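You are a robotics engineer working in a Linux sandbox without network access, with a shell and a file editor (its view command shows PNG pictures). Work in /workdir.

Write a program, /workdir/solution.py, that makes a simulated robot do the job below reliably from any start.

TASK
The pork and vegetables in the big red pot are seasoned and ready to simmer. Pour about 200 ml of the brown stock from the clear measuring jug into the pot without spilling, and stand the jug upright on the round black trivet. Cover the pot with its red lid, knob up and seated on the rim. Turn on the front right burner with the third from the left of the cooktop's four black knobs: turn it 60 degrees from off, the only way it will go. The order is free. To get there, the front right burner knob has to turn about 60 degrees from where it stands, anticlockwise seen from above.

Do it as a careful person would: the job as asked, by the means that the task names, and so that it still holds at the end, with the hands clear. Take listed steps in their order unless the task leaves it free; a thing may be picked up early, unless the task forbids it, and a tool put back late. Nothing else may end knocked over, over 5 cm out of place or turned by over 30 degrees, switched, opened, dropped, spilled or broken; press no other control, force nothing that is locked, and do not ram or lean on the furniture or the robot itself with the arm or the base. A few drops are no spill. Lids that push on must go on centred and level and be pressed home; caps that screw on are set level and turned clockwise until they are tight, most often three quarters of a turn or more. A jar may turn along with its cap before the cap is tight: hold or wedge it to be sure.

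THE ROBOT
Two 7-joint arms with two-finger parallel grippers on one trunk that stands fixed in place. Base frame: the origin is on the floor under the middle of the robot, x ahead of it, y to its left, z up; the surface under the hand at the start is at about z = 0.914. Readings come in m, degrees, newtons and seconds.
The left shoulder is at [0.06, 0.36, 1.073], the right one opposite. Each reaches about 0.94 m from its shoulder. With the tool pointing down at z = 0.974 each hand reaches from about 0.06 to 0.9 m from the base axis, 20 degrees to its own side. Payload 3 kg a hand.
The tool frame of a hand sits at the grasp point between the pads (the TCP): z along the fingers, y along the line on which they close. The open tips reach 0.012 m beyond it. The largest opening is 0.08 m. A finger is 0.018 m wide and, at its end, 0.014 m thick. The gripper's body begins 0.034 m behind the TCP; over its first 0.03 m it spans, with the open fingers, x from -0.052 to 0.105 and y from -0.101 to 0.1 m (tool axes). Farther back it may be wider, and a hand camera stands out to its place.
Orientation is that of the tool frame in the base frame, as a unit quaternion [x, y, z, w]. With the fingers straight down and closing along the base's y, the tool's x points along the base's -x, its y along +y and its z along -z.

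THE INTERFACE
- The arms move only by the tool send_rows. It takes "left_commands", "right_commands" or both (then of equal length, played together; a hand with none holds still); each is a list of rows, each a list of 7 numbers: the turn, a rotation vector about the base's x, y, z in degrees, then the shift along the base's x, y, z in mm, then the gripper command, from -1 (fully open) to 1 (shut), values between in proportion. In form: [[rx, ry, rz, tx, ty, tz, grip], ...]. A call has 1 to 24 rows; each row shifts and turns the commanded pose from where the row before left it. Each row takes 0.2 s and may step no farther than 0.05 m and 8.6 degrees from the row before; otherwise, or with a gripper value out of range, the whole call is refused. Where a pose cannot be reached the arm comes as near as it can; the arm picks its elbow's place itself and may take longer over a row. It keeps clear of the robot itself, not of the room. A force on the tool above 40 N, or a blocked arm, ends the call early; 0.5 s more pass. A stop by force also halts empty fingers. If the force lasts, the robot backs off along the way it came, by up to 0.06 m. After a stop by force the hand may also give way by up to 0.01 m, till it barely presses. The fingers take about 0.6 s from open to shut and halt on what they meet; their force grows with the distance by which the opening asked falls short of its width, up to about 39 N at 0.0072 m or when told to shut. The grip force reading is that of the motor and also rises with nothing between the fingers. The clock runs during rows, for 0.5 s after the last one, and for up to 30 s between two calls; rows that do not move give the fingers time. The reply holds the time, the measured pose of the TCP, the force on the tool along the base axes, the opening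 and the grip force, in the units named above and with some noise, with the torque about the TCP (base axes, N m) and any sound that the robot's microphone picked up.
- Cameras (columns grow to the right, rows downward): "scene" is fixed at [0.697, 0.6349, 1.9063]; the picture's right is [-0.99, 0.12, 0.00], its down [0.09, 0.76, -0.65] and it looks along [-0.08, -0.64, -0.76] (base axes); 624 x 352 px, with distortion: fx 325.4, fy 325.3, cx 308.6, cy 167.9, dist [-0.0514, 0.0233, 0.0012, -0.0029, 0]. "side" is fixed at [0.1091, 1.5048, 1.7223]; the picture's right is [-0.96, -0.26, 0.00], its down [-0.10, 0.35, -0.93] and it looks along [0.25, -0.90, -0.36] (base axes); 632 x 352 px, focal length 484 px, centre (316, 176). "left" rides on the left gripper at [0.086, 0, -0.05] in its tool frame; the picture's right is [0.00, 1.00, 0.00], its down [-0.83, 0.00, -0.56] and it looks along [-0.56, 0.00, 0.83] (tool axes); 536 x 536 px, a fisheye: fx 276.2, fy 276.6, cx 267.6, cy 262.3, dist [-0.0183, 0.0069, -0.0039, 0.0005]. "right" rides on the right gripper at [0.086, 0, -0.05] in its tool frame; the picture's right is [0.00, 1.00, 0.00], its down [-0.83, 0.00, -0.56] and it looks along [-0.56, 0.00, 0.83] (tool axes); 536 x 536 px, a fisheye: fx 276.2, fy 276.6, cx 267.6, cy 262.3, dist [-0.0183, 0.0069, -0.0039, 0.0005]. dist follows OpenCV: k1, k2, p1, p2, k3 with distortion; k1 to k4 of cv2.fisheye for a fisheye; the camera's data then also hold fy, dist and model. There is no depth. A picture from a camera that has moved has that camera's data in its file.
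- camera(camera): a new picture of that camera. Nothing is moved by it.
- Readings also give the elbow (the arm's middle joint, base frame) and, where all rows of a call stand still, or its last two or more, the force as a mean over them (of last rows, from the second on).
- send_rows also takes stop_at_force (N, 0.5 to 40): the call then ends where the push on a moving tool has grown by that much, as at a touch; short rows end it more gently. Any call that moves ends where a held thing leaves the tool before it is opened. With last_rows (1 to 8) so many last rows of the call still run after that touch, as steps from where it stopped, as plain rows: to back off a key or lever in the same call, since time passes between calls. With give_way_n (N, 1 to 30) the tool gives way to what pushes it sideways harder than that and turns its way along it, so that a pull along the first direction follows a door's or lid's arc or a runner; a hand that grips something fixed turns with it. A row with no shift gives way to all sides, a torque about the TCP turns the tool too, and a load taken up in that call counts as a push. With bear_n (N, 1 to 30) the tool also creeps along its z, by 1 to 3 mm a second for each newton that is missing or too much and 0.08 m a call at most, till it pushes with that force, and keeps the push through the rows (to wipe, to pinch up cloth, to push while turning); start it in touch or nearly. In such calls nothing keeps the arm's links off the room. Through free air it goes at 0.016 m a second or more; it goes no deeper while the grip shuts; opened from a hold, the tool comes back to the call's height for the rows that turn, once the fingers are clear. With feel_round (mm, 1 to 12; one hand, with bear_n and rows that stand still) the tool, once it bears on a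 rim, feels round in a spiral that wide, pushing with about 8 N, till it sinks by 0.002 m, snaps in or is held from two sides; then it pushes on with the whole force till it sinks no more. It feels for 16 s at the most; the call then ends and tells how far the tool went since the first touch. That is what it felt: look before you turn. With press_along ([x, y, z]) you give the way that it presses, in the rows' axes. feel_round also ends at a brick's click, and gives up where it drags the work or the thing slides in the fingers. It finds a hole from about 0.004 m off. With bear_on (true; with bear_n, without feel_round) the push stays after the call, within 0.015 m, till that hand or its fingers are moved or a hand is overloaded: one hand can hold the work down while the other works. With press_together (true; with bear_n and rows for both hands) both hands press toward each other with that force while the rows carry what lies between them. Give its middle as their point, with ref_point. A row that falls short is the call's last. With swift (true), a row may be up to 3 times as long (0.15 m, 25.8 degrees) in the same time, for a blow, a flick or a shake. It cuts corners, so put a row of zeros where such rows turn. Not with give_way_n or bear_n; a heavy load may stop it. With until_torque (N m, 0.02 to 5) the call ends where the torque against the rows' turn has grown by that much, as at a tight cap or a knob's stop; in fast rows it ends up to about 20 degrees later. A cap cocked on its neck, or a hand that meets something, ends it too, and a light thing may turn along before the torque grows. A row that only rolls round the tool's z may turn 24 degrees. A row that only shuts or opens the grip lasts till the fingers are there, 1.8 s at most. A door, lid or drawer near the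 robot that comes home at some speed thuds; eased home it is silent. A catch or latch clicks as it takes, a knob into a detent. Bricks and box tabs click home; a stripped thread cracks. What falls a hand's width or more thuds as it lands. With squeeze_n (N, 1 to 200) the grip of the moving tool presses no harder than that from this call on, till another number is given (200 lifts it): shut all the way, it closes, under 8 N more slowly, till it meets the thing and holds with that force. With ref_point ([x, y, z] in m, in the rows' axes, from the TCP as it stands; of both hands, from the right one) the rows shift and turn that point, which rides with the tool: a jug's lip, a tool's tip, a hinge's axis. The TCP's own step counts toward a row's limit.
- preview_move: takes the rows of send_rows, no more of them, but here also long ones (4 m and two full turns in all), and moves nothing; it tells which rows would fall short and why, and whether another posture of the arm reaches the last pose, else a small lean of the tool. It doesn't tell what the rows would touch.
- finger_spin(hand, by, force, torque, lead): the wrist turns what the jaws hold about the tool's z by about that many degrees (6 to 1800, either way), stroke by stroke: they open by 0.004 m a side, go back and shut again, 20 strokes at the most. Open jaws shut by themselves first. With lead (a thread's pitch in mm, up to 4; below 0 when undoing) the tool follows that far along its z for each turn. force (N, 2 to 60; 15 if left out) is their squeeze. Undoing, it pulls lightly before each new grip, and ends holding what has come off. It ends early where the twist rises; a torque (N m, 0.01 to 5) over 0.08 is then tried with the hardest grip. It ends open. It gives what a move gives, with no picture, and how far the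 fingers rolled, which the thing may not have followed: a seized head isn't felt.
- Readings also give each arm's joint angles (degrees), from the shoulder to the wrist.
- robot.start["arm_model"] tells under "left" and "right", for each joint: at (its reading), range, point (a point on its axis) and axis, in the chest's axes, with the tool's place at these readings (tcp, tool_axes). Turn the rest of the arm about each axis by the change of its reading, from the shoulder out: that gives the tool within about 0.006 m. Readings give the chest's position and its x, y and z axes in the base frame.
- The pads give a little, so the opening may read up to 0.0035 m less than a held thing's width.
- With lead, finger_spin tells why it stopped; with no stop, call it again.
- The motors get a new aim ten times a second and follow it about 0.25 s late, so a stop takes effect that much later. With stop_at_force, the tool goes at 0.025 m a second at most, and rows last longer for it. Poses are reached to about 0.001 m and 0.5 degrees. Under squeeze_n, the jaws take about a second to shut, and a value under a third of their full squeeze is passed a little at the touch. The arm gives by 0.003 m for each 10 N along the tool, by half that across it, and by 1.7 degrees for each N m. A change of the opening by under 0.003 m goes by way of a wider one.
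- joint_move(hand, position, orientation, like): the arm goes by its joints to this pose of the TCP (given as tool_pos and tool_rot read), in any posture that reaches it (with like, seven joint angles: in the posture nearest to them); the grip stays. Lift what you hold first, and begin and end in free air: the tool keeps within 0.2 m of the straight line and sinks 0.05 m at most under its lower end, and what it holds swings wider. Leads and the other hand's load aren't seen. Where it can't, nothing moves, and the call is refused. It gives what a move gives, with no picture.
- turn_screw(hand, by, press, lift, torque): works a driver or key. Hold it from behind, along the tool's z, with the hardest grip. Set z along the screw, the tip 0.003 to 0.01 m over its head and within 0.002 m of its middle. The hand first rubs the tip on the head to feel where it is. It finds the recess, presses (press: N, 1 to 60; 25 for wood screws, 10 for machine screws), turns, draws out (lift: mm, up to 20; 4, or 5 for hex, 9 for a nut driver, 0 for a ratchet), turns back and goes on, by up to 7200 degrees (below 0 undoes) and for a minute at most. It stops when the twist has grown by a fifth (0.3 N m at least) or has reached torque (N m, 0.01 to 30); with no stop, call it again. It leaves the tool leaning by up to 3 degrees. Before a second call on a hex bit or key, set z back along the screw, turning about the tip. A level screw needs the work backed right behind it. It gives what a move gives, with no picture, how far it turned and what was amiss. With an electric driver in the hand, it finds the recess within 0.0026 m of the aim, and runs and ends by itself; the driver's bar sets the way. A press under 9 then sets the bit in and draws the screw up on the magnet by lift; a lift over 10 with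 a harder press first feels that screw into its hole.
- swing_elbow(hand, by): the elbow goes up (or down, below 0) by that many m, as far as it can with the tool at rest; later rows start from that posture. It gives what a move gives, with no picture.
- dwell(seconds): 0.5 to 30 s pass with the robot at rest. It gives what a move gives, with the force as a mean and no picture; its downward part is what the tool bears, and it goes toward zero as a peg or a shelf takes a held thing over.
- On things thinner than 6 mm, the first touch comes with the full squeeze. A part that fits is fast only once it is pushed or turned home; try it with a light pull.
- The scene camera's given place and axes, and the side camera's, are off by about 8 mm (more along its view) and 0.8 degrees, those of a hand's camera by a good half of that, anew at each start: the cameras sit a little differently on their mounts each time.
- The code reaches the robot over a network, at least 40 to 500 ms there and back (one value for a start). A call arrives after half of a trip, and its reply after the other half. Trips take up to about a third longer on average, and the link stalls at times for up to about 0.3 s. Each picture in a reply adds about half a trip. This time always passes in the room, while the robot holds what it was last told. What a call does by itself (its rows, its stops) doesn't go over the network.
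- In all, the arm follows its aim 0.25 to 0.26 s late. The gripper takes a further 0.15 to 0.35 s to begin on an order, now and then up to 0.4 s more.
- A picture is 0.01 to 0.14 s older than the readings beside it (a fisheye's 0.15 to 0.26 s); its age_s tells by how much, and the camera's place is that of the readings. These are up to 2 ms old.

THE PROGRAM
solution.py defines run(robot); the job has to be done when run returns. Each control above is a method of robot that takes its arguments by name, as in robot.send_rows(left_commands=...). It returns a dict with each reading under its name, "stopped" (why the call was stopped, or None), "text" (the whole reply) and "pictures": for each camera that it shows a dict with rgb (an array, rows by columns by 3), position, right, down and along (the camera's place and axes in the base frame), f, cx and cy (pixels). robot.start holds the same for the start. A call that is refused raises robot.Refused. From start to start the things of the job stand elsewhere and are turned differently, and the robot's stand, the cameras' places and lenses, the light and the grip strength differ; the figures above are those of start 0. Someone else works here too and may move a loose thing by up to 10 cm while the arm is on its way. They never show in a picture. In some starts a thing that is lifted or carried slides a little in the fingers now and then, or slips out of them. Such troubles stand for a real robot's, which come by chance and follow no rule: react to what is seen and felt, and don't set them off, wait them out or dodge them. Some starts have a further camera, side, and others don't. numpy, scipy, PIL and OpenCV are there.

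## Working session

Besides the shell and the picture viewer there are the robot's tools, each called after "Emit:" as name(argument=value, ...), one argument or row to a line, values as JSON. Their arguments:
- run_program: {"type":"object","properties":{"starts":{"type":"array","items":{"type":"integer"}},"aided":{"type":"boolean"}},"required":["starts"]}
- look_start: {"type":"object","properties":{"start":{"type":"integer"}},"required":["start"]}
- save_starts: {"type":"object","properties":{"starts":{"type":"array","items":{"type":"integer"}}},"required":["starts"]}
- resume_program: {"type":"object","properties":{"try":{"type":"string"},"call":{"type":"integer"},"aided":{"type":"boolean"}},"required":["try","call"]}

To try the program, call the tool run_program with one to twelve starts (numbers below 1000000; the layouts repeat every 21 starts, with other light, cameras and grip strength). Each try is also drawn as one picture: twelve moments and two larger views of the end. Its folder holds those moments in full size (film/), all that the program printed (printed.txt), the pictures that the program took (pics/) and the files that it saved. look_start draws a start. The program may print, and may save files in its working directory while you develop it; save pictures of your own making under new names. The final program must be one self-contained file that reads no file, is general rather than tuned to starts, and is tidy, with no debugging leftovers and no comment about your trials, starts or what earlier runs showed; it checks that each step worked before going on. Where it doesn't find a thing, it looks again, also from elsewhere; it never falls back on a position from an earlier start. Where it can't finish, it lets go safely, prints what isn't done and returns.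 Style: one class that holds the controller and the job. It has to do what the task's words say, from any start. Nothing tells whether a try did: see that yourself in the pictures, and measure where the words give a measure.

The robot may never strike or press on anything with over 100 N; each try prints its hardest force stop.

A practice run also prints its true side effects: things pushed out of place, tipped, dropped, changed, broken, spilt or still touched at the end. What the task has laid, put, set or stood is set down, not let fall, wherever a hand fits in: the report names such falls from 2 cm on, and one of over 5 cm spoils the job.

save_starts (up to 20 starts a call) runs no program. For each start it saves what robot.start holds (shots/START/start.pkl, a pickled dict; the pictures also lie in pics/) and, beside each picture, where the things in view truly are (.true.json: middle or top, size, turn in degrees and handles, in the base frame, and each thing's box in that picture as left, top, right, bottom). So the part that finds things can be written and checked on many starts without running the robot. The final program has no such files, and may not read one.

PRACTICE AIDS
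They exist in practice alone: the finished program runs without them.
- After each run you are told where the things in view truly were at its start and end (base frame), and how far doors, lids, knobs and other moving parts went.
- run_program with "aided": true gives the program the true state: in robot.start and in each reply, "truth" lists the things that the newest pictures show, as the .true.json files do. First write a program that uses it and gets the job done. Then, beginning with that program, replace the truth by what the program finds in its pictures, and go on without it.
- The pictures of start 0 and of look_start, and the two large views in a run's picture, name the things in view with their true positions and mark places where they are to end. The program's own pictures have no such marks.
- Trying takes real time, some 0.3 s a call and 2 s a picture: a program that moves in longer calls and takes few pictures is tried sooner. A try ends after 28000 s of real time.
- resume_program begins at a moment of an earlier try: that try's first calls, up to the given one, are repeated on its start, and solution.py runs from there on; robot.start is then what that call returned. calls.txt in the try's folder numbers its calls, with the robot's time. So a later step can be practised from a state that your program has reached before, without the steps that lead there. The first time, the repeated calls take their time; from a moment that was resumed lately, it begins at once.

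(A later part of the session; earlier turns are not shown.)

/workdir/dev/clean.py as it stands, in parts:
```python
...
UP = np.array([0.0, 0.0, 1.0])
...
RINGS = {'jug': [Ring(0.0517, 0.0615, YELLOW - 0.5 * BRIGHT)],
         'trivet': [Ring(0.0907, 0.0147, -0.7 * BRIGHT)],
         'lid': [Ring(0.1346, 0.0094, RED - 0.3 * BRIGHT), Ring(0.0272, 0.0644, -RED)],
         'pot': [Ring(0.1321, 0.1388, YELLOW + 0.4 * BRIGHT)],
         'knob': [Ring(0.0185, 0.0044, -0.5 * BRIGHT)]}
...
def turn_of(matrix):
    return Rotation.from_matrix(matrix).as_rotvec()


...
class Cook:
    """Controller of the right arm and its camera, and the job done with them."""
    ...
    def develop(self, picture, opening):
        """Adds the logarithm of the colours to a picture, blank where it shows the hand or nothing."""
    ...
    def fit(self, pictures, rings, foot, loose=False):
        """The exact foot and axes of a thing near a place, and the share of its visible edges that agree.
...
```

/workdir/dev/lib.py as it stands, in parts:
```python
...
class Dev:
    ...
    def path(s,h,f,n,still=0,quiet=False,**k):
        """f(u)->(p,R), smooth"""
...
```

```bash
cd /workdir; awk '/>> cover_pot/{f=1} /turn_on_burner/{f=0} f' runs/022_start501/log.txt | cut -c1-190
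```

```text
>> cover_pot [0]
>> take_lid []
>> seek ['lid']
#130 197.3  988+2 send 0.4465 0.1347 1.1832 F [-0.2, 0.0, -0.3] M [-0.01, 0.0, 0.02] mF [0.14, -0.14, 0.22] g 0.1 w 0.08 q [   7    7   52  100  -27   67 -110] elb -0.284   
#131 199.1  990+4 join 0.4746 -0.0944 1.1746 F [0.4, -0.4, 0.3] M [-0.01, 0.0, -0.01] mF  g 0.0 w 0.08 q [   5  -21   30  127  -10   61 -115] elb -0.321   
#132 200.4  994+2 join 0.5015 -0.3246 1.1656 F [0.9, -1.3, -0.1] M [-0.01, -0.02, 0.0] mF  g 0.0 w 0.08 q [  -5  -28   14  137  -14   60 -115] elb -0.334   
#133 201.4  997+3 dwel 0.5022 -0.3240 1.1654 F [0.2, 0.2, -0.4] M [0.0, -0.02, 0.01] mF [-0.03, 0.02, -0.02] g 0.0 w 0.08 q [  -5  -28   14  136  -14   60 -114] elb -0.332   
    snap_21_view
   == candidates [] [[0.894, [0.5402, -0.3718, 0.914]], [0.011, [0.4317, -0.24, 0.914]], [0.01, [0.6681, -0.2694, 0.914]]] 
#135 203.2 1005+4 join 0.5099 -0.3308 1.0935 F [0.1, -0.3, 0.6] M [0.01, -0.01, 0.0] mF  g 0.0 w 0.08 q [ -6 -25  18 147 -39  47 -90] elb -0.328   
#136 204.8 1008+3 join 0.5175 -0.3369 1.0228 F [0.5, -0.4, 0.7] M [0.0, 0.02, -0.04] mF  g 0.1 w 0.08 q [-12 -15  28 150 -69  49 -57] elb -0.320   
>> confirm ['lid']
#137 205.9 1012+2 dwel 0.5173 -0.3369 1.0229 F [-0.9, -0.6, -0.7] M [-0.01, -0.02, -0.01] mF [-0.18, -0.13, -0.06] g 0.1 w 0.08 q [-12 -15  28 150 -68  49 -57] elb -0.320   
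    snap_22_confirm
   == fit confirm [0.5399, -0.3715, 0.914] tilt [-0. -0.] agree 0.95
#139 209.4 1017+6 send 0.5403 -0.3728 0.9736 F [0.2, -0.2, 0.4] M [-0.02, -0.02, 0.01] mF  g 0.1 w 0.08 q [-16  -5  26 147 -81  47 -49] elb -0.337   
#140 211.2 1023+5 send 0.5403 -0.3727 0.9737 F [0.0, -0.5, 0.0] M [0.22, -0.43, 0.45] mF [0.05, -0.2, 0.08] g 41.1 w 0.0537 q [-16  -5  26 147 -81  47 -49] elb -0.337   
#141 212.6 1028+4 send 0.5399 -0.3681 0.9928 F [0.1, -0.1, -17.6] M [-0.04, -0.02, 0.01] mF  g 40.9 w 0.0537 q [-15  -8  26 147 -78  47 -52] elb -0.333   
#142 214.0 1032+5 dwel 0.5399 -0.3677 0.9933 F [-0.1, -0.7, -16.4] M [-0.03, -0.02, 0.01] mF [0.03, 0.17, -16.86] g 41.0 w 0.0537 q [-15  -8  26 147 -77  47 -52] elb -0.330   
   == weigh [] [16.86, 0.0361] 
#143 216.6 1038+10 send 0.5406 -0.3409 1.1697 F [0.0, 0.0, -17.0] M [-0.02, -0.05, 0.02] mF  g 41.2 w 0.0537 q [ -9 -25  23 139 -53  55 -82] elb -0.319   
#144 220.1 1047+11 send 0.6873 -0.3453 1.1698 F [-0.6, 0.6, -17.2] M [-0.02, -0.03, 0.0] mF  g 40.9 w 0.0535 q [ -11   -5    9  126  -63   11 -110] elb -0.359   
#145 221.2 1058+4 dwel 0.6872 -0.3454 1.1697 F [0.5, 1.2, -17.1] M [-0.01, -0.03, -0.03] mF [-0.02, -0.15, -17.06] g 40.6 w 0.0535 q [ -11   -5    9  126  -63   11 -110] elb -0.357   
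    snap_23_cover_pot
   == candidates [] [[0.399, [0.9001, -0.4003, 0.914]], [0.03, [0.8267, -0.3414, 0.914]], [0.02, [0.9229, -0.34, 0.914]]] 
   == fit cover_pot [0.6811, -0.3465, 1.1136] tilt [-2.5  1.5] agree 0.56
#147 223.4 1067+7 join 0.6882 -0.3452 1.1696 F [0.5, 0.1, -17.1] M [-0.01, -0.04, 0.01] mF  g 40.4 w 0.0535 q [  11   -5  -13  126  -66   12 -108] elb -0.369   
#148 225.4 1074+8 send 0.8185 -0.3793 1.1352 F [-0.2, -0.3, -16.7] M [-0.05, -0.06, -0.04] mF  g 40.0 w 0.0535 q [   4   19  -10  103  -49    6 -121] elb -0.366   
>> confirm ['pot']
#149 226.5 1082+4 dwel 0.8186 -0.3798 1.1357 F [-0.4, -0.7, -16.4] M [-0.01, -0.01, 0.02] mF [-0.2, -0.16, -16.76] g 40.6 w 0.0535 q [   4   19  -10  103  -49    6 -121] elb -0.366   
    snap_24_confirm
   == fit confirm [0.9003, -0.4003, 0.914] tilt [ 0. -0.] agree 0.78
>> set_down_lid []
#151 228.7 1091+91 send 0.9002 -0.3999 1.1275 F [-9.7, 2.7, -7.5] M [-0.04, 0.18, -0.17] mF  g 40.9 w 0.0535 q [  -4   34   -1   82  -38   11 -134] elb -0.379   
#152 230.6 1181+125 send 0.9001 -0.3997 1.1271 F [-7.7, 4.1, -8.6] M [-0.04, 0.15, -0.32] mF  g 40.3 w 0.0534 q [  -4   34   -2   82  -39   11 -133] elb -0.377  stopped in row 7 (right hand)
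#153 233.2 1307+129 send 0.8995 -0.3995 1.1278 F [0.3, 0.2, 0.1] M [-0.03, 0.0, 0.01] mF [-1.73, 0.65, -4.67] g 0.0 w 0.0794 q [  -4   34   -1   82  -39   11 -133] elb -0.379   
#154 235.2 1435+4 send 0.8395 -0.3863 1.1693 F [-0.9, 0.3, 0.1] M [-0.02, 0.0, 0.04] mF  g 0.2 w 0.0794 q [  -3   21   -2   97  -42   10 -130] elb -0.370   
#155 236.3 1439+2 dwel 0.8396 -0.3865 1.1693 F [0.1, 0.3, -0.1] M [-0.01, -0.01, 0.01] mF [-0.29, -0.07, -0.04] g 0.0 w 0.0794 q [  -3   21   -2   97  -42   10 -130] elb -0.370   
    snap_25_cover_pot
   == fit cover_pot [0.8947, -0.397, 1.0501] tilt [-0.8 -0.6] agree 0.88
Trouble: the lid is not seated on the rim.
>> recover []
#157 237.6 1445+2 dwel 0.8396 -0.3864 1.1693 F [0.3, -0.8, -0.6] M [0.0, 0.01, 0.0] mF [-0.12, 0.64, -0.02] g 0.0 w 0.0794 q [  -3   21   -2   97  -42   10 -130] elb -0.370   
>> cover_pot [1]
>> take_lid []
>> seek ['lid']
#158 238.4 1447+3 send 0.8396 -0.3864 1.1693 F [-1.1, -0.1, 0.4] M [-0.06, 0.01, -0.01] mF [0.49, -0.1, 0.25] g 0.0 w 0.0794 q [  -3   21   -2   97  -42   10 -130] elb -0.370   
#159 240.7 1450+5 join 0.7992 -0.3347 1.2892 F [0.3, 0.0, 0.1] M [0.02, 0.0, 0.04] mF  g 0.1 w 0.0794 q [   3   19    4   72  -26   63 -134] elb -0.344   
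#160 241.8 1454+2 dwel 0.7992 -0.3347 1.2893 F [0.9, 0.6, 1.0] M [0.01, -0.01, -0.03] mF [-0.1, 0.1, 0.11] g 0.0 w 0.0794 q [   3   19    4   72  -27   63 -134] elb -0.344   
    snap_26_view
   == candidates [] [[0.458, [0.8946, -0.3966, 1.05]], [0.031, [0.8906, -0.4279, 1.05]], [0.02, [0.8688, -0.3469, 1.05]]] 
#162 243.6 1459+3 join 0.8274 -0.3603 1.2245 F [0.7, -0.1, 1.1] M [0.0, 0.03, -0.01] mF  g 0.1 w 0.0794 q [   6   18   -5   88  -28   35 -137] elb -0.349   
#163 245.0 1463+3 join 0.8549 -0.3860 1.1590 F [-0.3, 0.4, 0.3] M [0.03, 0.02, -0.02] mF  g 0.0 w 0.0794 q [  10   24  -16   94  -29    9 -140] elb -0.348   
>> confirm ['lid']
#164 246.1 1466+2 dwel 0.8548 -0.3863 1.1585 F [-0.7, 0.1, -0.6] M [0.0, 0.01, 0.0] mF [0.27, 0.15, 0.11] g 0.1 w 0.0794 q [  10   24  -15   94  -29    9 -140] elb -0.348   
    snap_27_confirm
   == fit confirm [0.8942, -0.3961, 1.05] tilt [-0. -0.] agree 0.70
#166 249.6 1470+7 send 0.8944 -0.3964 1.1104 F [0.0, 0.1, -0.5] M [-0.02, -0.01, -0.01] mF  g 0.0 w 0.0794 q [   6   34  -13   86  -28    8 -141] elb -0.351   
#167 251.2 1478+72 send 0.8944 -0.3963 1.1103 F [-1.8, -0.7, -1.1] M [0.62, -0.07, 0.3] mF [-0.01, -0.01, 0.4] g 41.3 w 0.0537 q [   6   34  -14   86  -28    8 -141] elb -0.351   
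#168 253.3 1550+95 send 0.8949 -0.3922 1.1300 F [-0.3, 0.7, -16.6] M [0.0, -0.03, 0.03] mF  g 41.5 w 0.0537 q [   6   33  -12   85  -27   10 -142] elb -0.352   
#169 254.7 1645+4 dwel 0.8949 -0.3924 1.1299 F [0.0, 0.5, -16.4] M [-0.03, -0.05, -0.04] mF [0.05, -0.11, -16.64] g 41.1 w 0.0537 q [   6   33  -12   85  -27   10 -142] elb -0.352   
   == weigh [] [16.64, 0.056] 
#170 256.8 1649+6 send 0.8950 -0.3664 1.1698 F [-0.3, 0.2, -16.5] M [-0.05, -0.04, -0.03] mF  g 41.2 w 0.0537 q [   7   31  -11   82  -27   16 -142] elb -0.343   
#171 258.2 1656+4 join 0.8953 -0.3670 1.1697 F [0.7, 0.3, -16.9] M [-0.07, 0.0, 0.0] mF  g 41.2 w 0.0535 q [   0   31   -2   81  -36   17 -137] elb -0.362   
#172 262.2 1660+12 send 0.6493 -0.3330 1.1697 F [0.2, -0.8, -16.1] M [-0.05, -0.01, 0.02] mF  g 39.9 w 0.0535 q [   8  -11   -9  132  -69   14 -104] elb -0.369   
#173 263.2 1672+3 dwel 0.6493 -0.3330 1.1698 F [-0.1, 0.0, -17.7] M [-0.08, -0.03, 0.0] mF [0.1, -0.09, -16.83] g 40.1 w 0.0535 q [   8  -11   -9  132  -69   14 -104] elb -0.369   
    snap_28_cover_pot
   == candidates [] [[0.499, [0.9007, -0.4004, 0.914]], [0.026, [0.9619, -0.3366, 0.914]], [0.022, [0.9124, -0.3354, 0.914]]] 
   == fit cover_pot [0.6473, -0.3285, 1.1112] tilt [3.8 1.3] agree 0.92
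#175 267.4 1678+11 send 0.8141 -0.3784 1.1391 F [0.3, 0.4, -16.8] M [-0.01, 0.01, 0.02] mF  g 40.9 w 0.0535 q [   4   18  -10  102  -64    9 -111] elb -0.364   
>> confirm ['pot']
#176 268.5 1688+4 dwel 0.8139 -0.3786 1.1391 F [0.3, 0.3, -15.9] M [0.02, 0.03, 0.02] mF [-0.25, -0.04, -16.55] g 40.2 w 0.0535 q [   4   18  -10  102  -64    9 -111] elb -0.364   
    snap_29_confirm
   == fit confirm [0.9012, -0.4008, 0.914] tilt [0. 0.] agree 0.70
>> set_down_lid []
#178 270.6 1694+7 send 0.9007 -0.4011 1.1240 F [0.6, -0.6, -16.0] M [0.0, 0.0, 0.03] mF  g 40.6 w 0.0535 q [  -4   35   -2   81  -50   13 -128] elb -0.377   
#179 273.0 1701+69 send 0.9024 -0.4017 1.1092 F [-0.3, 0.2, -10.8] M [0.02, -0.21, -0.11] mF  g 40.7 w 0.0535 q [  -3   36   -3   81  -51   11 -125] elb -0.375  stopped in row 8 (right hand)
#180 275.8 1770+84 send 0.9023 -0.4016 1.1076 F [-0.3, 0.5, -0.3] M [0.02, 0.0, -0.03] mF [0.07, 0.13, -2.6] g 0.0 w 0.0792 q [  -3   36   -3   81  -51   11 -125] elb -0.377   
#181 277.8 1854+4 send 0.8386 -0.3816 1.1522 F [0.8, -0.3, 0.0] M [0.01, 0.02, 0.01] mF  g 0.0 w 0.0792 q [   0   22   -6   96  -56   11 -120] elb -0.365   
#182 278.9 1857+2 dwel 0.8387 -0.3816 1.1523 F [0.8, -0.5, 0.8] M [0.02, -0.02, -0.02] mF [-0.04, 0.03, 0.19] g 0.0 w 0.0792 q [   0   22   -6   96  -56   11 -120] elb -0.365   
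    snap_30_cover_pot
   == fit cover_pot [0.9022, -0.402, 1.0506] tilt [0.  0.2] agree 0.94
```

```bash
cd /workdir; awk '/>> cover_pot/{f=1} /turn_on_burner/{f=0} f' runs/022_start514/log.txt | cut -c1-190
```

```text
>> cover_pot [0]
>> take_lid []
>> seek ['lid']
#130 202.6 1000+2 send 0.4966 0.2847 1.1837 F [-1.0, -0.1, -0.4] M [-0.04, -0.01, -0.01] mF [0.1, 0.05, -0.17] g 0.0 w 0.08 q [  27   46   60   58  -55   80 -129] elb -0.180   
#131 204.2 1003+4 join 0.4944 0.2012 1.1815 F [-0.2, 0.0, 0.5] M [0.03, 0.02, 0.01] mF  g 0.1 w 0.08 q [  17   26   52   81  -42   72 -123] elb -0.244   
#132 205.7 1007+4 join 0.4924 0.1166 1.1797 F [0.2, 0.1, -0.6] M [0.0, -0.02, 0.0] mF  g 0.1 w 0.08 q [  12   10   45   98  -33   67 -122] elb -0.278   
#133 207.1 1011+3 join 0.4870 -0.0520 1.1746 F [0.5, -0.2, 0.4] M [-0.01, 0.0, -0.01] mF  g 0.1 w 0.08 q [  12  -13   31  121  -27   64 -122] elb -0.320   
#134 208.5 1014+4 join 0.4833 -0.2189 1.1698 F [0.6, -0.2, 0.9] M [-0.01, -0.02, -0.01] mF  g 0.1 w 0.08 q [   7  -28   18  135  -20   63 -115] elb -0.346   
#135 209.7 1017+3 join 0.4791 -0.3863 1.1651 F [-0.5, 0.3, 0.8] M [-0.04, 0.03, 0.0] mF  g 0.1 w 0.08 q [  -2  -32    5  140  -19   63 -110] elb -0.350   
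#136 210.8 1020+3 dwel 0.4790 -0.3869 1.1656 F [0.7, -0.4, -0.3] M [0.0, -0.01, 0.0] mF [-0.06, 0.01, -0.02] g 0.1 w 0.08 q [  -2  -32    5  140  -19   63 -110] elb -0.350   
    snap_21_view
   == candidates [] [[0.885, [0.5101, -0.44, 0.914]], [0.016, [0.532, -0.4205, 0.914]], [0.014, [0.4276, -0.4267, 0.914]]] 
#138 212.8 1028+4 join 0.4859 -0.3950 1.0942 F [-0.6, 0.5, 0.0] M [-0.01, -0.01, -0.02] mF  g 0.0 w 0.08 q [  2 -28   4 150 -45  52 -86] elb -0.359   
#139 214.4 1032+3 join 0.4933 -0.4026 1.0223 F [0.5, 0.0, 0.5] M [-0.03, 0.04, -0.01] mF  g 0.1 w 0.08 q [  3 -17   6 153 -71  54 -55] elb -0.352   
>> confirm ['lid']
#140 215.5 1035+2 dwel 0.4931 -0.4028 1.0225 F [-0.2, -1.5, -1.2] M [0.02, 0.01, 0.0] mF [-0.2, -0.03, 0.0] g 0.1 w 0.08 q [  3 -17   6 153 -71  54 -55] elb -0.352   
    snap_22_confirm
   == fit confirm [0.5096, -0.4397, 0.914] tilt [0. 0.] agree 0.98
#142 219.1 1044+7 send 0.5094 -0.4394 0.9739 F [-0.1, 0.1, 0.5] M [0.01, 0.0, 0.02] mF  g 0.0 w 0.08 q [ -1  -8   3 151 -82  49 -47] elb -0.355   
#143 221.2 1051+5 send 0.5094 -0.4393 0.9740 F [0.5, -1.1, -0.5] M [0.19, -0.31, 0.32] mF [0.12, 0.18, 0.28] g 24.3 w 0.0539 q [ -1  -8   4 151 -82  50 -47] elb -0.356   
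#144 222.6 1056+4 send 0.5088 -0.4351 0.9925 F [0.2, -0.1, -16.7] M [-0.01, -0.01, -0.01] mF  g 25.2 w 0.0539 q [  0 -11   4 151 -79  50 -51] elb -0.357   
#145 224.0 1060+5 dwel 0.5089 -0.4351 0.9929 F [-0.1, 0.2, -16.1] M [0.0, -0.01, 0.02] mF [0.08, 0.05, -16.64] g 25.3 w 0.0539 q [  0 -11   4 151 -79  50 -51] elb -0.357   
   == weigh [] [16.64, 0.0043] 
#146 226.5 1065+8 send 0.5091 -0.4100 1.1686 F [0.7, 0.4, -16.7] M [0.03, -0.01, -0.03] mF  g 25.2 w 0.0539 q [  5 -28   5 143 -59  63 -78] elb -0.359   
#147 228.0 1072+4 join 0.5092 -0.4100 1.1687 F [-0.4, -0.5, -15.7] M [0.02, 0.01, 0.0] mF  g 24.8 w 0.0539 q [-14 -30  20 144 -52  56 -82] elb -0.312   
#148 230.4 1076+9 send 0.5978 -0.3769 1.1693 F [0.0, 0.1, -15.8] M [-0.01, -0.04, -0.01] mF  g 25.3 w 0.0539 q [-13 -20  15 138 -63  33 -91] elb -0.331   
#149 232.8 1085+8 send 0.6879 -0.3452 1.1701 F [0.0, -0.7, -17.0] M [0.0, 0.04, 0.0] mF  g 25.4 w 0.0539 q [ -12   -5   10  126  -64   10 -108] elb -0.356   
#150 233.9 1093+3 dwel 0.6878 -0.3451 1.1701 F [-0.2, -0.1, -16.7] M [-0.03, 0.02, -0.02] mF [0.09, -0.04, -16.57] g 25.5 w 0.0539 q [ -12   -5   10  126  -64   10 -108] elb -0.356   
    snap_23_cover_pot
   == candidates [] [[0.332, [0.8989, -0.4002, 0.914]], [0.02, [0.8374, -0.3343, 0.914]], [0.015, [0.8853, -0.3453, 0.914]]] 
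   == fit cover_pot [0.6884, -0.3444, 1.1097] tilt [ 0.  -0.5] agree 0.90
#152 236.5 1100+5 join 0.6882 -0.3460 1.1697 F [0.4, -0.5, -16.0] M [-0.03, 0.03, -0.03] mF  g 24.8 w 0.0539 q [  14   -5  -16  126  -68   12 -106] elb -0.368   
#153 239.3 1105+6 send 0.8101 -0.3768 1.1407 F [-1.1, 0.9, -16.5] M [0.0, 0.01, -0.02] mF  g 25.1 w 0.0539 q [  10   18  -16  105  -46    7 -125] elb -0.355   
>> confirm ['pot']
#154 240.4 1111+2 dwel 0.8099 -0.3773 1.1403 F [0.4, -0.5, -16.2] M [0.01, 0.04, -0.04] mF [0.22, 0.21, -16.56] g 25.0 w 0.0539 q [  10   18  -16  105  -46    7 -125] elb -0.355   
    snap_24_confirm
   == fit confirm [0.9001, -0.4, 0.914] tilt [ 0. -0.] agree 0.68
>> set_down_lid []
#156 242.6 1118+7 send 0.9005 -0.3994 1.1261 F [-0.2, -0.9, -16.5] M [0.05, 0.01, 0.03] mF  g 25.2 w 0.0539 q [   1   34   -6   82  -34   12 -138] elb -0.366   
#157 244.8 1125+64 send 0.9008 -0.4006 1.1101 F [3.0, 0.2, -4.4] M [-0.15, 0.13, 0.1] mF  g 24.9 w 0.0539 q [   1   35   -7   83  -35   10 -136] elb -0.368   
Trouble: the lid did not touch down.
>> recover []
#158 245.9 1189+78 dwel 0.9006 -0.4006 1.1101 F [3.6, 0.7, -2.1] M [-0.29, 0.03, -0.12] mF [2.63, -0.01, -2.03] g 24.4 w 0.0539 q [   1   35   -7   83  -35   10 -136] elb -0.368   
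#159 247.1 1267+91 join 0.9000 -0.4002 1.1102 F [-1.3, -2.3, -11.2] M [0.13, -0.08, 0.01] mF  g 24.4 w 0.054 q [   7   36  -14   84  -23    8 -145] elb -0.348   
#160 248.6 1357+33 send 0.9010 -0.3762 1.1693 F [-0.5, -0.6, -17.2] M [0.01, 0.01, 0.0] mF  g 25.5 w 0.0538 q [   9   32  -13   80  -23   15 -145] elb -0.341   
>> cover_pot [1]
#161 250.3 1391+5 join 0.9010 -0.3762 1.1689 F [0.1, 0.6, -16.6] M [-0.02, 0.03, 0.01] mF  g 25.3 w 0.0538 q [  -4   32    3   79  -40   18 -135] elb -0.373   
#162 254.3 1395+13 send 0.6483 -0.3336 1.1709 F [-0.8, -0.2, -17.4] M [0.01, 0.0, -0.04] mF  g 25.2 w 0.0538 q [   2  -11   -3  132  -68   13 -105] elb -0.364   
#163 255.4 1408+4 dwel 0.6482 -0.3336 1.1709 F [0.2, 0.7, -16.8] M [-0.02, 0.02, 0.0] mF [0.3, -0.03, -16.61] g 24.7 w 0.0538 q [   2  -11   -3  132  -68   13 -105] elb -0.364   
    snap_25_cover_pot
   == candidates [] [[0.427, [0.8991, -0.4004, 0.914]], [0.017, [0.8258, -0.3394, 0.914]], [0.017, [0.9128, -0.3407, 0.914]]] 
   == fit cover_pot [0.6488, -0.334, 1.1106] tilt [-0.  -0.3] agree 0.94
#165 257.2 1416+6 join 0.6485 -0.3338 1.1707 F [0.5, -1.3, -17.3] M [-0.01, 0.0, 0.01] mF  g 25.6 w 0.0538 q [   8  -11   -8  132  -69   14 -104] elb -0.369   
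#166 260.4 1422+11 send 0.8109 -0.3778 1.1413 F [0.0, -0.3, -17.0] M [0.03, 0.02, 0.02] mF  g 24.9 w 0.0538 q [   5   17  -10  104  -50    8 -122] elb -0.363   
>> confirm ['pot']
#167 261.5 1433+3 dwel 0.8109 -0.3778 1.1409 F [0.7, -0.6, -17.2] M [-0.01, 0.0, -0.01] mF [-0.04, -0.03, -16.82] g 24.6 w 0.0538 q [   5   17  -10  104  -50    8 -122] elb -0.361   
    snap_26_confirm
   == fit confirm [0.9001, -0.4002, 0.914] tilt [ 0. -0.] agree 0.69
>> set_down_lid []
#169 263.8 1439+7 send 0.8993 -0.3999 1.1264 F [-0.5, -0.6, -15.7] M [0.02, 0.02, -0.05] mF  g 25.0 w 0.0538 q [  -3   34   -2   82  -38   13 -136] elb -0.377   
#170 266.3 1446+78 send 0.8998 -0.3975 1.1105 F [1.1, 0.8, -8.5] M [0.35, 0.02, 0.1] mF  g 25.5 w 0.054 q [  -2   35   -4   82  -40   11 -133] elb -0.372  stopped in row 9 (right hand): the 
#171 268.9 1523+70 send 0.8997 -0.3974 1.1094 F [-0.5, 0.4, 0.5] M [0.01, 0.02, -0.02] mF [-0.34, 0.31, -2.0] g 0.1 w 0.0798 q [  -2   35   -4   82  -40   11 -133] elb -0.372   
#172 270.9 1593+4 send 0.8371 -0.3827 1.1565 F [0.1, 0.1, -0.4] M [-0.01, -0.03, -0.04] mF  g 0.1 w 0.0798 q [   1   21   -6   97  -44   11 -129] elb -0.365   
#173 272.0 1598+2 dwel 0.8372 -0.3827 1.1562 F [-0.2, 0.5, -0.9] M [0.0, -0.01, 0.01] mF [0.15, 0.07, -0.1] g 0.1 w 0.0798 q [   1   21   -6   97  -44   11 -129] elb -0.365   
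    snap_27_cover_pot
   == fit cover_pot [0.9004, -0.3979, 1.0499] tilt [-0.   0.2] agree 0.91
```

```bash
cd /workdir; ls runs/022_start501 | head -60; cat dev/lib.py | head -80; grep -h "fit cover_pot" runs/0{14,15,17,22}_*/log.txt | awk 'NR%1==0' | cut -c1-100
```

```text
calls.txt
film
film.png
log.txt
pics
printed.txt
snap_01_sweep.pkl
snap_02_sweep.pkl
snap_03_sweep.pkl
snap_04_sweep.pkl
snap_05_view.pkl
snap_06_view.pkl
snap_07_view.pkl
snap_08_view.pkl
snap_09_confirm.pkl
snap_10_view.pkl
snap_11_view.pkl
snap_12_view.pkl
snap_13_view.pkl
snap_14_confirm.pkl
snap_15_confirm.pkl
snap_16_pour_stock.pkl
snap_17_confirm.pkl
snap_18_stand_jug.pkl
snap_19_confirm.pkl
snap_20_view.pkl
snap_21_view.pkl
snap_22_confirm.pkl
snap_23_cover_pot.pkl
snap_24_confirm.pkl
snap_25_cover_pot.pkl
snap_26_view.pkl
snap_27_confirm.pkl
snap_28_cover_pot.pkl
snap_29_confirm.pkl
snap_30_cover_pot.pkl
snap_31_read_knob.pkl
snap_32_read_knob.pkl
solution.py
import numpy as np, cv2, pickle, time
from scipy.spatial.transform import Rotation as Rot

def unit(v):
    v=np.asarray(v,float); return v/np.linalg.norm(v)
def Rz(d): return Rot.from_euler('z',d,degrees=True).as_matrix()
def Ry(d): return Rot.from_euler('y',d,degrees=True).as_matrix()
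def Rx(d): return Rot.from_euler('x',d,degrees=True).as_matrix()
DOWN=np.diag([-1.,1,-1])
CAM_P=np.array([0.086,0,-0.05]); CAM_A=unit([-0.563,0,0.8265])
def tool(yaw,pitch=0,flip=False):
    """fingers down, leaned by pitch toward heading yaw; flip puts the camera on the far/top side"""
    R=Rz(yaw)@Ry(-pitch)@DOWN
    return R@Rz(180) if flip else R
def view_pose(target,yaw,elev,dist,flip=False):
    d=np.array([np.cos(np.radians(yaw))*np.cos(np.radians(elev)),np.sin(np.radians(yaw))*np.cos(np.radians(elev)),-np.sin(np.radians(elev))])
    R=tool(yaw,(90-elev)+(34.26 if flip else -34.26),flip)
    return np.asarray(target)-dist*d-R@CAM_P,R

class Dev:
    def __init__(s,robot):
        s.r=robot; s.last=robot.start; s.grip={'left':-1,'right':-1}; s.truth={}; s.n=0; s.note(robot.start); s.cmd={h:s.pose(h) for h in('left','right')}
    def note(s,rep):
        if 'right_tool_pos' in rep: s.last=rep
        for t in rep.get('truth',[]) or []:
            s.truth[t['name']]=t
        return rep
    def pose(s,h):
        return np.array(s.last[h+'_tool_pos']),Rot.from_quat(s.last[h+'_tool_rot']).as_matrix()
    def rows(s,h,rows,**k):
        for i in range(0,len(rows),24):
            rep=s.note(s.r.send_rows(**{h+'_commands':[[float(x) for x in r] for r in rows[i:i+24]]},**k))
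            if rep['stopped']: print('STOP',rep['stopped']); break
        return rep
    def path(s,h,f,n,still=0,quiet=False,**k):
        """f(u)->(p,R), smooth"""
        rows=[]; p0,R0=s.cmd[h]
        for i in range(1,n+1):
            u=i/n; u=0.5-0.5*np.cos(np.pi*u) if n>2 else u
            p,R=f(u); rows.append([*Rot.from_matrix(R@R0.T).as_rotvec(degrees=True),*((p-p0)*1000),s.grip[h]]); p0,R0=p,R
        rows+=[[0,0,0,0,0,0,s.grip[h]]]*still
        rep=s.rows(h,rows,**k)
        s.cmd[h]=s.pose(h) if rep['stopped'] else (p0,R0)
        if not quiet: s.show(h,p0,R0)
        return rep
    def move(s,h,p,R=None,step=0.03,turn=5,about=(0,0,0),**k):
        p0,R0=s.cmd[h]; p=np.asarray(p,float); a=np.asarray(about,float)
        if R is None: R=R0
        rv=Rot.from_matrix(R@R0.T).as_rotvec(); c0=p0+R0@a; c1=p+R@a
        n=int(max(1,np.ceil(np.linalg.norm(p-p0)/step),np.ceil(np.degrees(np.linalg.norm(rv))/turn)))
        def f(u):
            Q=Rot.from_rotvec(rv*u).as_matrix()@R0
            return c0+u*(c1-c0)-Q@a,Q
        return s.path(h,f,n,**k)
    def pivot(s,h,c,rv,shift=(0,0,0),turn=3,**k):
        p0,R0=s.cmd[h]; Q=Rot.from_rotvec(rv,degrees=True).as_matrix()
        return s.move(h,c+Q@(p0-c)+shift,Q@R0,about=R0.T@(c-p0),turn=turn,**k)
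    def jug(s):
        t=s.truth['stock jug']; return 'jug c%s yaw %s tilt %s ft %s h %s'%(t['centre'],t['yaw'],t['tilt'],t['foot_top_z'],t['handles'][0])
    def dwell(s,t,h='right'):
        r=s.note(s.r.dwell(seconds=t)); print('dwell',r['clock'],r[h+'_mean force'],r[h+'_moment'],s.jug()); return r
    def show(s,h,p=None,R=None):
        p1,R1=s.pose(h); L=s.last
        e='' if p is None else 'err %s %.1f'%(np.round((p1-p)*1000,1),np.degrees(Rot.from_matrix(R1@R.T).magnitude()))
        print('t%.1f'%L['clock'],h[0],np.round(p1,4),e,'F',L[h+'_wrist_force'],'M',L[h+'_moment'],'w',L[h+'_gripper_width'],'q',np.round(L[h+'_joint angles']).astype(int))
    def jmove(s,h,p,R,like=None):
        k={} if like is None else {'like':[float(x) for x in like]}
        rep=s.note(s.r.joint_move(hand=h,position=[float(x) for x in p],orientation=Rot.from_matrix(R).as_quat().tolist(),**k))
        if rep['stopped']: print('STOP',rep['stopped'])
        s.cmd[h]=(np.asarray(p,float),R); s.show(h,p,R); return rep
    def setgrip(s,h,g,n=5,**k):
        s.grip[h]=g; rep=s.rows(h,[[0,0,0,0,0,0,g]]*n,**k); s.show(h); return rep
    def snap(s,cam,name=None):
        rep=s.r.camera(camera=cam); s.note(rep); pic=dict(rep['pictures'][cam]); pic['truth']=rep.get('truth')
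        for h in('left','right'): pic[h+'_pose']=s.pose(h)
        s.n+=1; name=name or '%02d'%s.n
        pickle.dump(pic,open(f'snap_{name}_{cam}.pkl','wb'))
        return pic
   == fit cover_pot [0.6339, -0.307, 1.1106] tilt [-0.4 -0.1] agree 0.96
   == fit cover_pot [0.8503, -0.3512, 1.0504] tilt [0.  0.3] agree 0.91
   == fit cover_pot [0.6873, -0.3428, 1.1093] tilt [ 0.1 -0.2] agree 0.94
   == fit cover_pot [0.9005, -0.3998, 1.0494] tilt [0.1 0.2] agree 0.93
   == fit cover_pot [0.736, -0.3055, 1.1105] tilt [ 0.4 -0.2] agree 0.91
   == fit cover_pot [0.9496, -0.3503, 1.05] tilt [0.1 0.2] agree 0.92
   == fit cover_pot [0.6852, -0.3442, 1.1115] tilt [-0.4 -0.5] agree 0.95
   == fit cover_pot [0.8994, -0.4003, 1.0497] tilt [-0.   0.3] agree 0.92
   == fit cover_pot [0.6867, -0.3421, 1.1086] tilt [ 0.1 -0.3] agree 0.92
   == fit cover_pot [0.9019, -0.4002, 1.05] tilt [0.  0.2] agree 0.94
   == fit cover_pot [0.6923, -0.3825, 1.1091] tilt [ 0.1 -0.6] agree 0.93
   == fit cover_pot [0.9016, -0.4503, 1.0502] tilt [-0.   0.2] agree 0.92
   == fit cover_pot [0.687, -0.3436, 1.1097] tilt [ 0.1 -0.3] agree 0.86
   == fit cover_pot [0.9001, -0.4001, 1.0501] tilt [0.1 0.2] agree 0.92
   == fit cover_pot [0.6333, -0.3074, 1.1105] tilt [-0.5  0.1] agree 0.97
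   == fit cover_pot [0.85, -0.3519, 1.0501] tilt [-0.1  0.3] agree 0.90
   == fit cover_pot [0.636, -0.3426, 1.1069] tilt [ 0.9 -0.2] agree 0.98
   == fit cover_pot [0.8504, -0.4014, 1.0502] tilt [-0.   0.2] agree 0.90
   == fit cover_pot [0.6344, -0.306, 1.1087] tilt [-0.2 -0.2] agree 0.88
   == fit cover_pot [0.851, -0.349, 1.0499] tilt [0.  0.2] agree 0.94
   == fit cover_pot [0.635, -0.3435, 1.1103] tilt [-0.2 -0. ] agree 0.91
   == fit cover_pot [0.8485, -0.3998, 1.0495] tilt [-0.1  0.3] agree 0.93
   == fit cover_pot [0.6349, -0.3079, 1.1082] tilt [-0.5 -0.3] agree 0.91
   == fit cover_pot [0.8508, -0.3507, 1.0496] tilt [0.  0.2] agree 0.92
   == fit cover_pot [0.6421, -0.3806, 1.1118] tilt [-0.5 -0.3] agree 0.94
   == fit cover_pot [0.8505, -0.4526, 1.0496] tilt [-0.   0.2] agree 0.91
   == fit cover_pot [0.7337, -0.3079, 1.1096] tilt [-0.2 -0.3] agree 0.95
   == fit cover_pot [0.9504, -0.3503, 1.0501] tilt [0.  0.2] agree 0.89
   == fit cover_pot [0.6811, -0.3465, 1.1136] tilt [-2.5  1.5] agree 0.56
   == fit cover_pot [0.8947, -0.397, 1.0501] tilt [-0.8 -0.6] agree 0.88
   == fit cover_pot [0.6473, -0.3285, 1.1112] tilt [3.8 1.3] agree 0.92
   == fit cover_pot [0.9022, -0.402, 1.0506] tilt [0.  0.2] agree 0.94
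   == fit cover_pot [0.7393, -0.3837, 1.1088] tilt [-0.3 -0.7] agree 0.93
   == fit cover_pot [0.9505, -0.4497, 1.0509] tilt [0. 0.] agree 0.92
   == fit cover_pot [0.6881, -0.345, 1.1115] tilt [-0.1 -0.3] agree 0.92
   == fit cover_pot [0.9014, -0.4001, 1.0502] tilt [0.1 0.2] agree 0.94
   == fit cover_pot [0.6364, -0.3042, 1.1093] tilt [-0.3 -0. ] agree 0.85
   == fit cover_pot [0.85, -0.3505, 1.0499] tilt [0.1 0.2] agree 0.93
   == fit cover_pot [0.6883, -0.3438, 1.1092] tilt [-0.2 -0.4] agree 0.90
   == fit cover_pot [0.9001, -0.4006, 1.0499] tilt [0.  0.2] agree 0.90
   == fit cover_pot [0.6871, -0.3453, 1.1115] tilt [-0.5 -0.2] agree 0.92
   == fit cover_pot [0.9012, -0.4028, 1.0494] tilt [-0.1  0.3] agree 0.95
   == fit cover_pot [0.6884, -0.3444, 1.1097] tilt [ 0.  -0.5] agree 0.90
   == fit cover_pot [0.6488, -0.334, 1.1106] tilt [-0.  -0.3] agree 0.94
   == fit cover_pot [0.9004, -0.3979, 1.0499] tilt [-0.   0.2] agree 0.91
   == fit cover_pot [0.7371, -0.3449, 1.1111] tilt [-0.1 -0.2] agree 0.87
   == fit cover_pot [0.9502, -0.4001, 1.05] tilt [0.  0.3] agree 0.94
   == fit cover_pot [0.6852, -0.3095, 1.1102] tilt [-0.5  0.5] agree 0.88
   == fit cover_pot [0.9009, -0.3517, 1.0498] tilt [-0.1  0.2] agree 0.95
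   == fit cover_pot [0.688, -0.3444, 1.1101] tilt [-0.  -0.4] agree 0.83
   == fit cover_pot [0.9024, -0.401, 1.0501] tilt [-0.   0.2] agree 0.94
```

```bash
cd /workdir; cat > dev/l1.py <<'E'
import sys,pickle,numpy as np,cv2
sys.path.insert(0,'dev')
import clean as C
from clean import *
def load(f):
    p=pickle.load(open(f,'rb'))
    c=Cook.__new__(Cook); c.mount=p['mount']; c.camera_shift=p['shift']
    return c,c.develop(p,p['opening']),p
if __name__=='__main__':
    ims=[]
    for f in ['runs/022_start501/snap_23_cover_pot.pkl','runs/022_start501/snap_28_cover_pot.pkl','runs/022_start514/snap_23_cover_pot.pkl']:
        c,pic,p=load(f)
        foot=p['tool'][0]-0.06*UP
        r=c.fit([pic],RINGS['lid'],foot,loose=True)
        print(f,foot,r[0]-foot,np.degrees(turn_of(r[1])),r[2])
        ims.append(p['rgb'])
    cv2.imwrite('v/l1.png',np.hstack(ims)[...,::-1])
E
python dev/l1.py
```

```text
runs/022_start501/snap_23_cover_pot.pkl [ 0.6872 -0.3454  1.1097] [-0.00610625 -0.00111447  0.00392286] [-2.52830635  1.43034115  0.        ] 0.5425531914893617
runs/022_start501/snap_28_cover_pot.pkl [ 0.6493 -0.333   1.1098] [-0.0019959   0.00453171  0.00147068] [3.79305116 1.27483661 0.        ] 0.9285714285714286
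runs/022_start514/snap_23_cover_pot.pkl [ 0.6878 -0.3451  1.1101] [ 0.00059881  0.00069628 -0.00041103] [ 0.04801658 -0.47961799  0.        ] 0.9032258064516129
```

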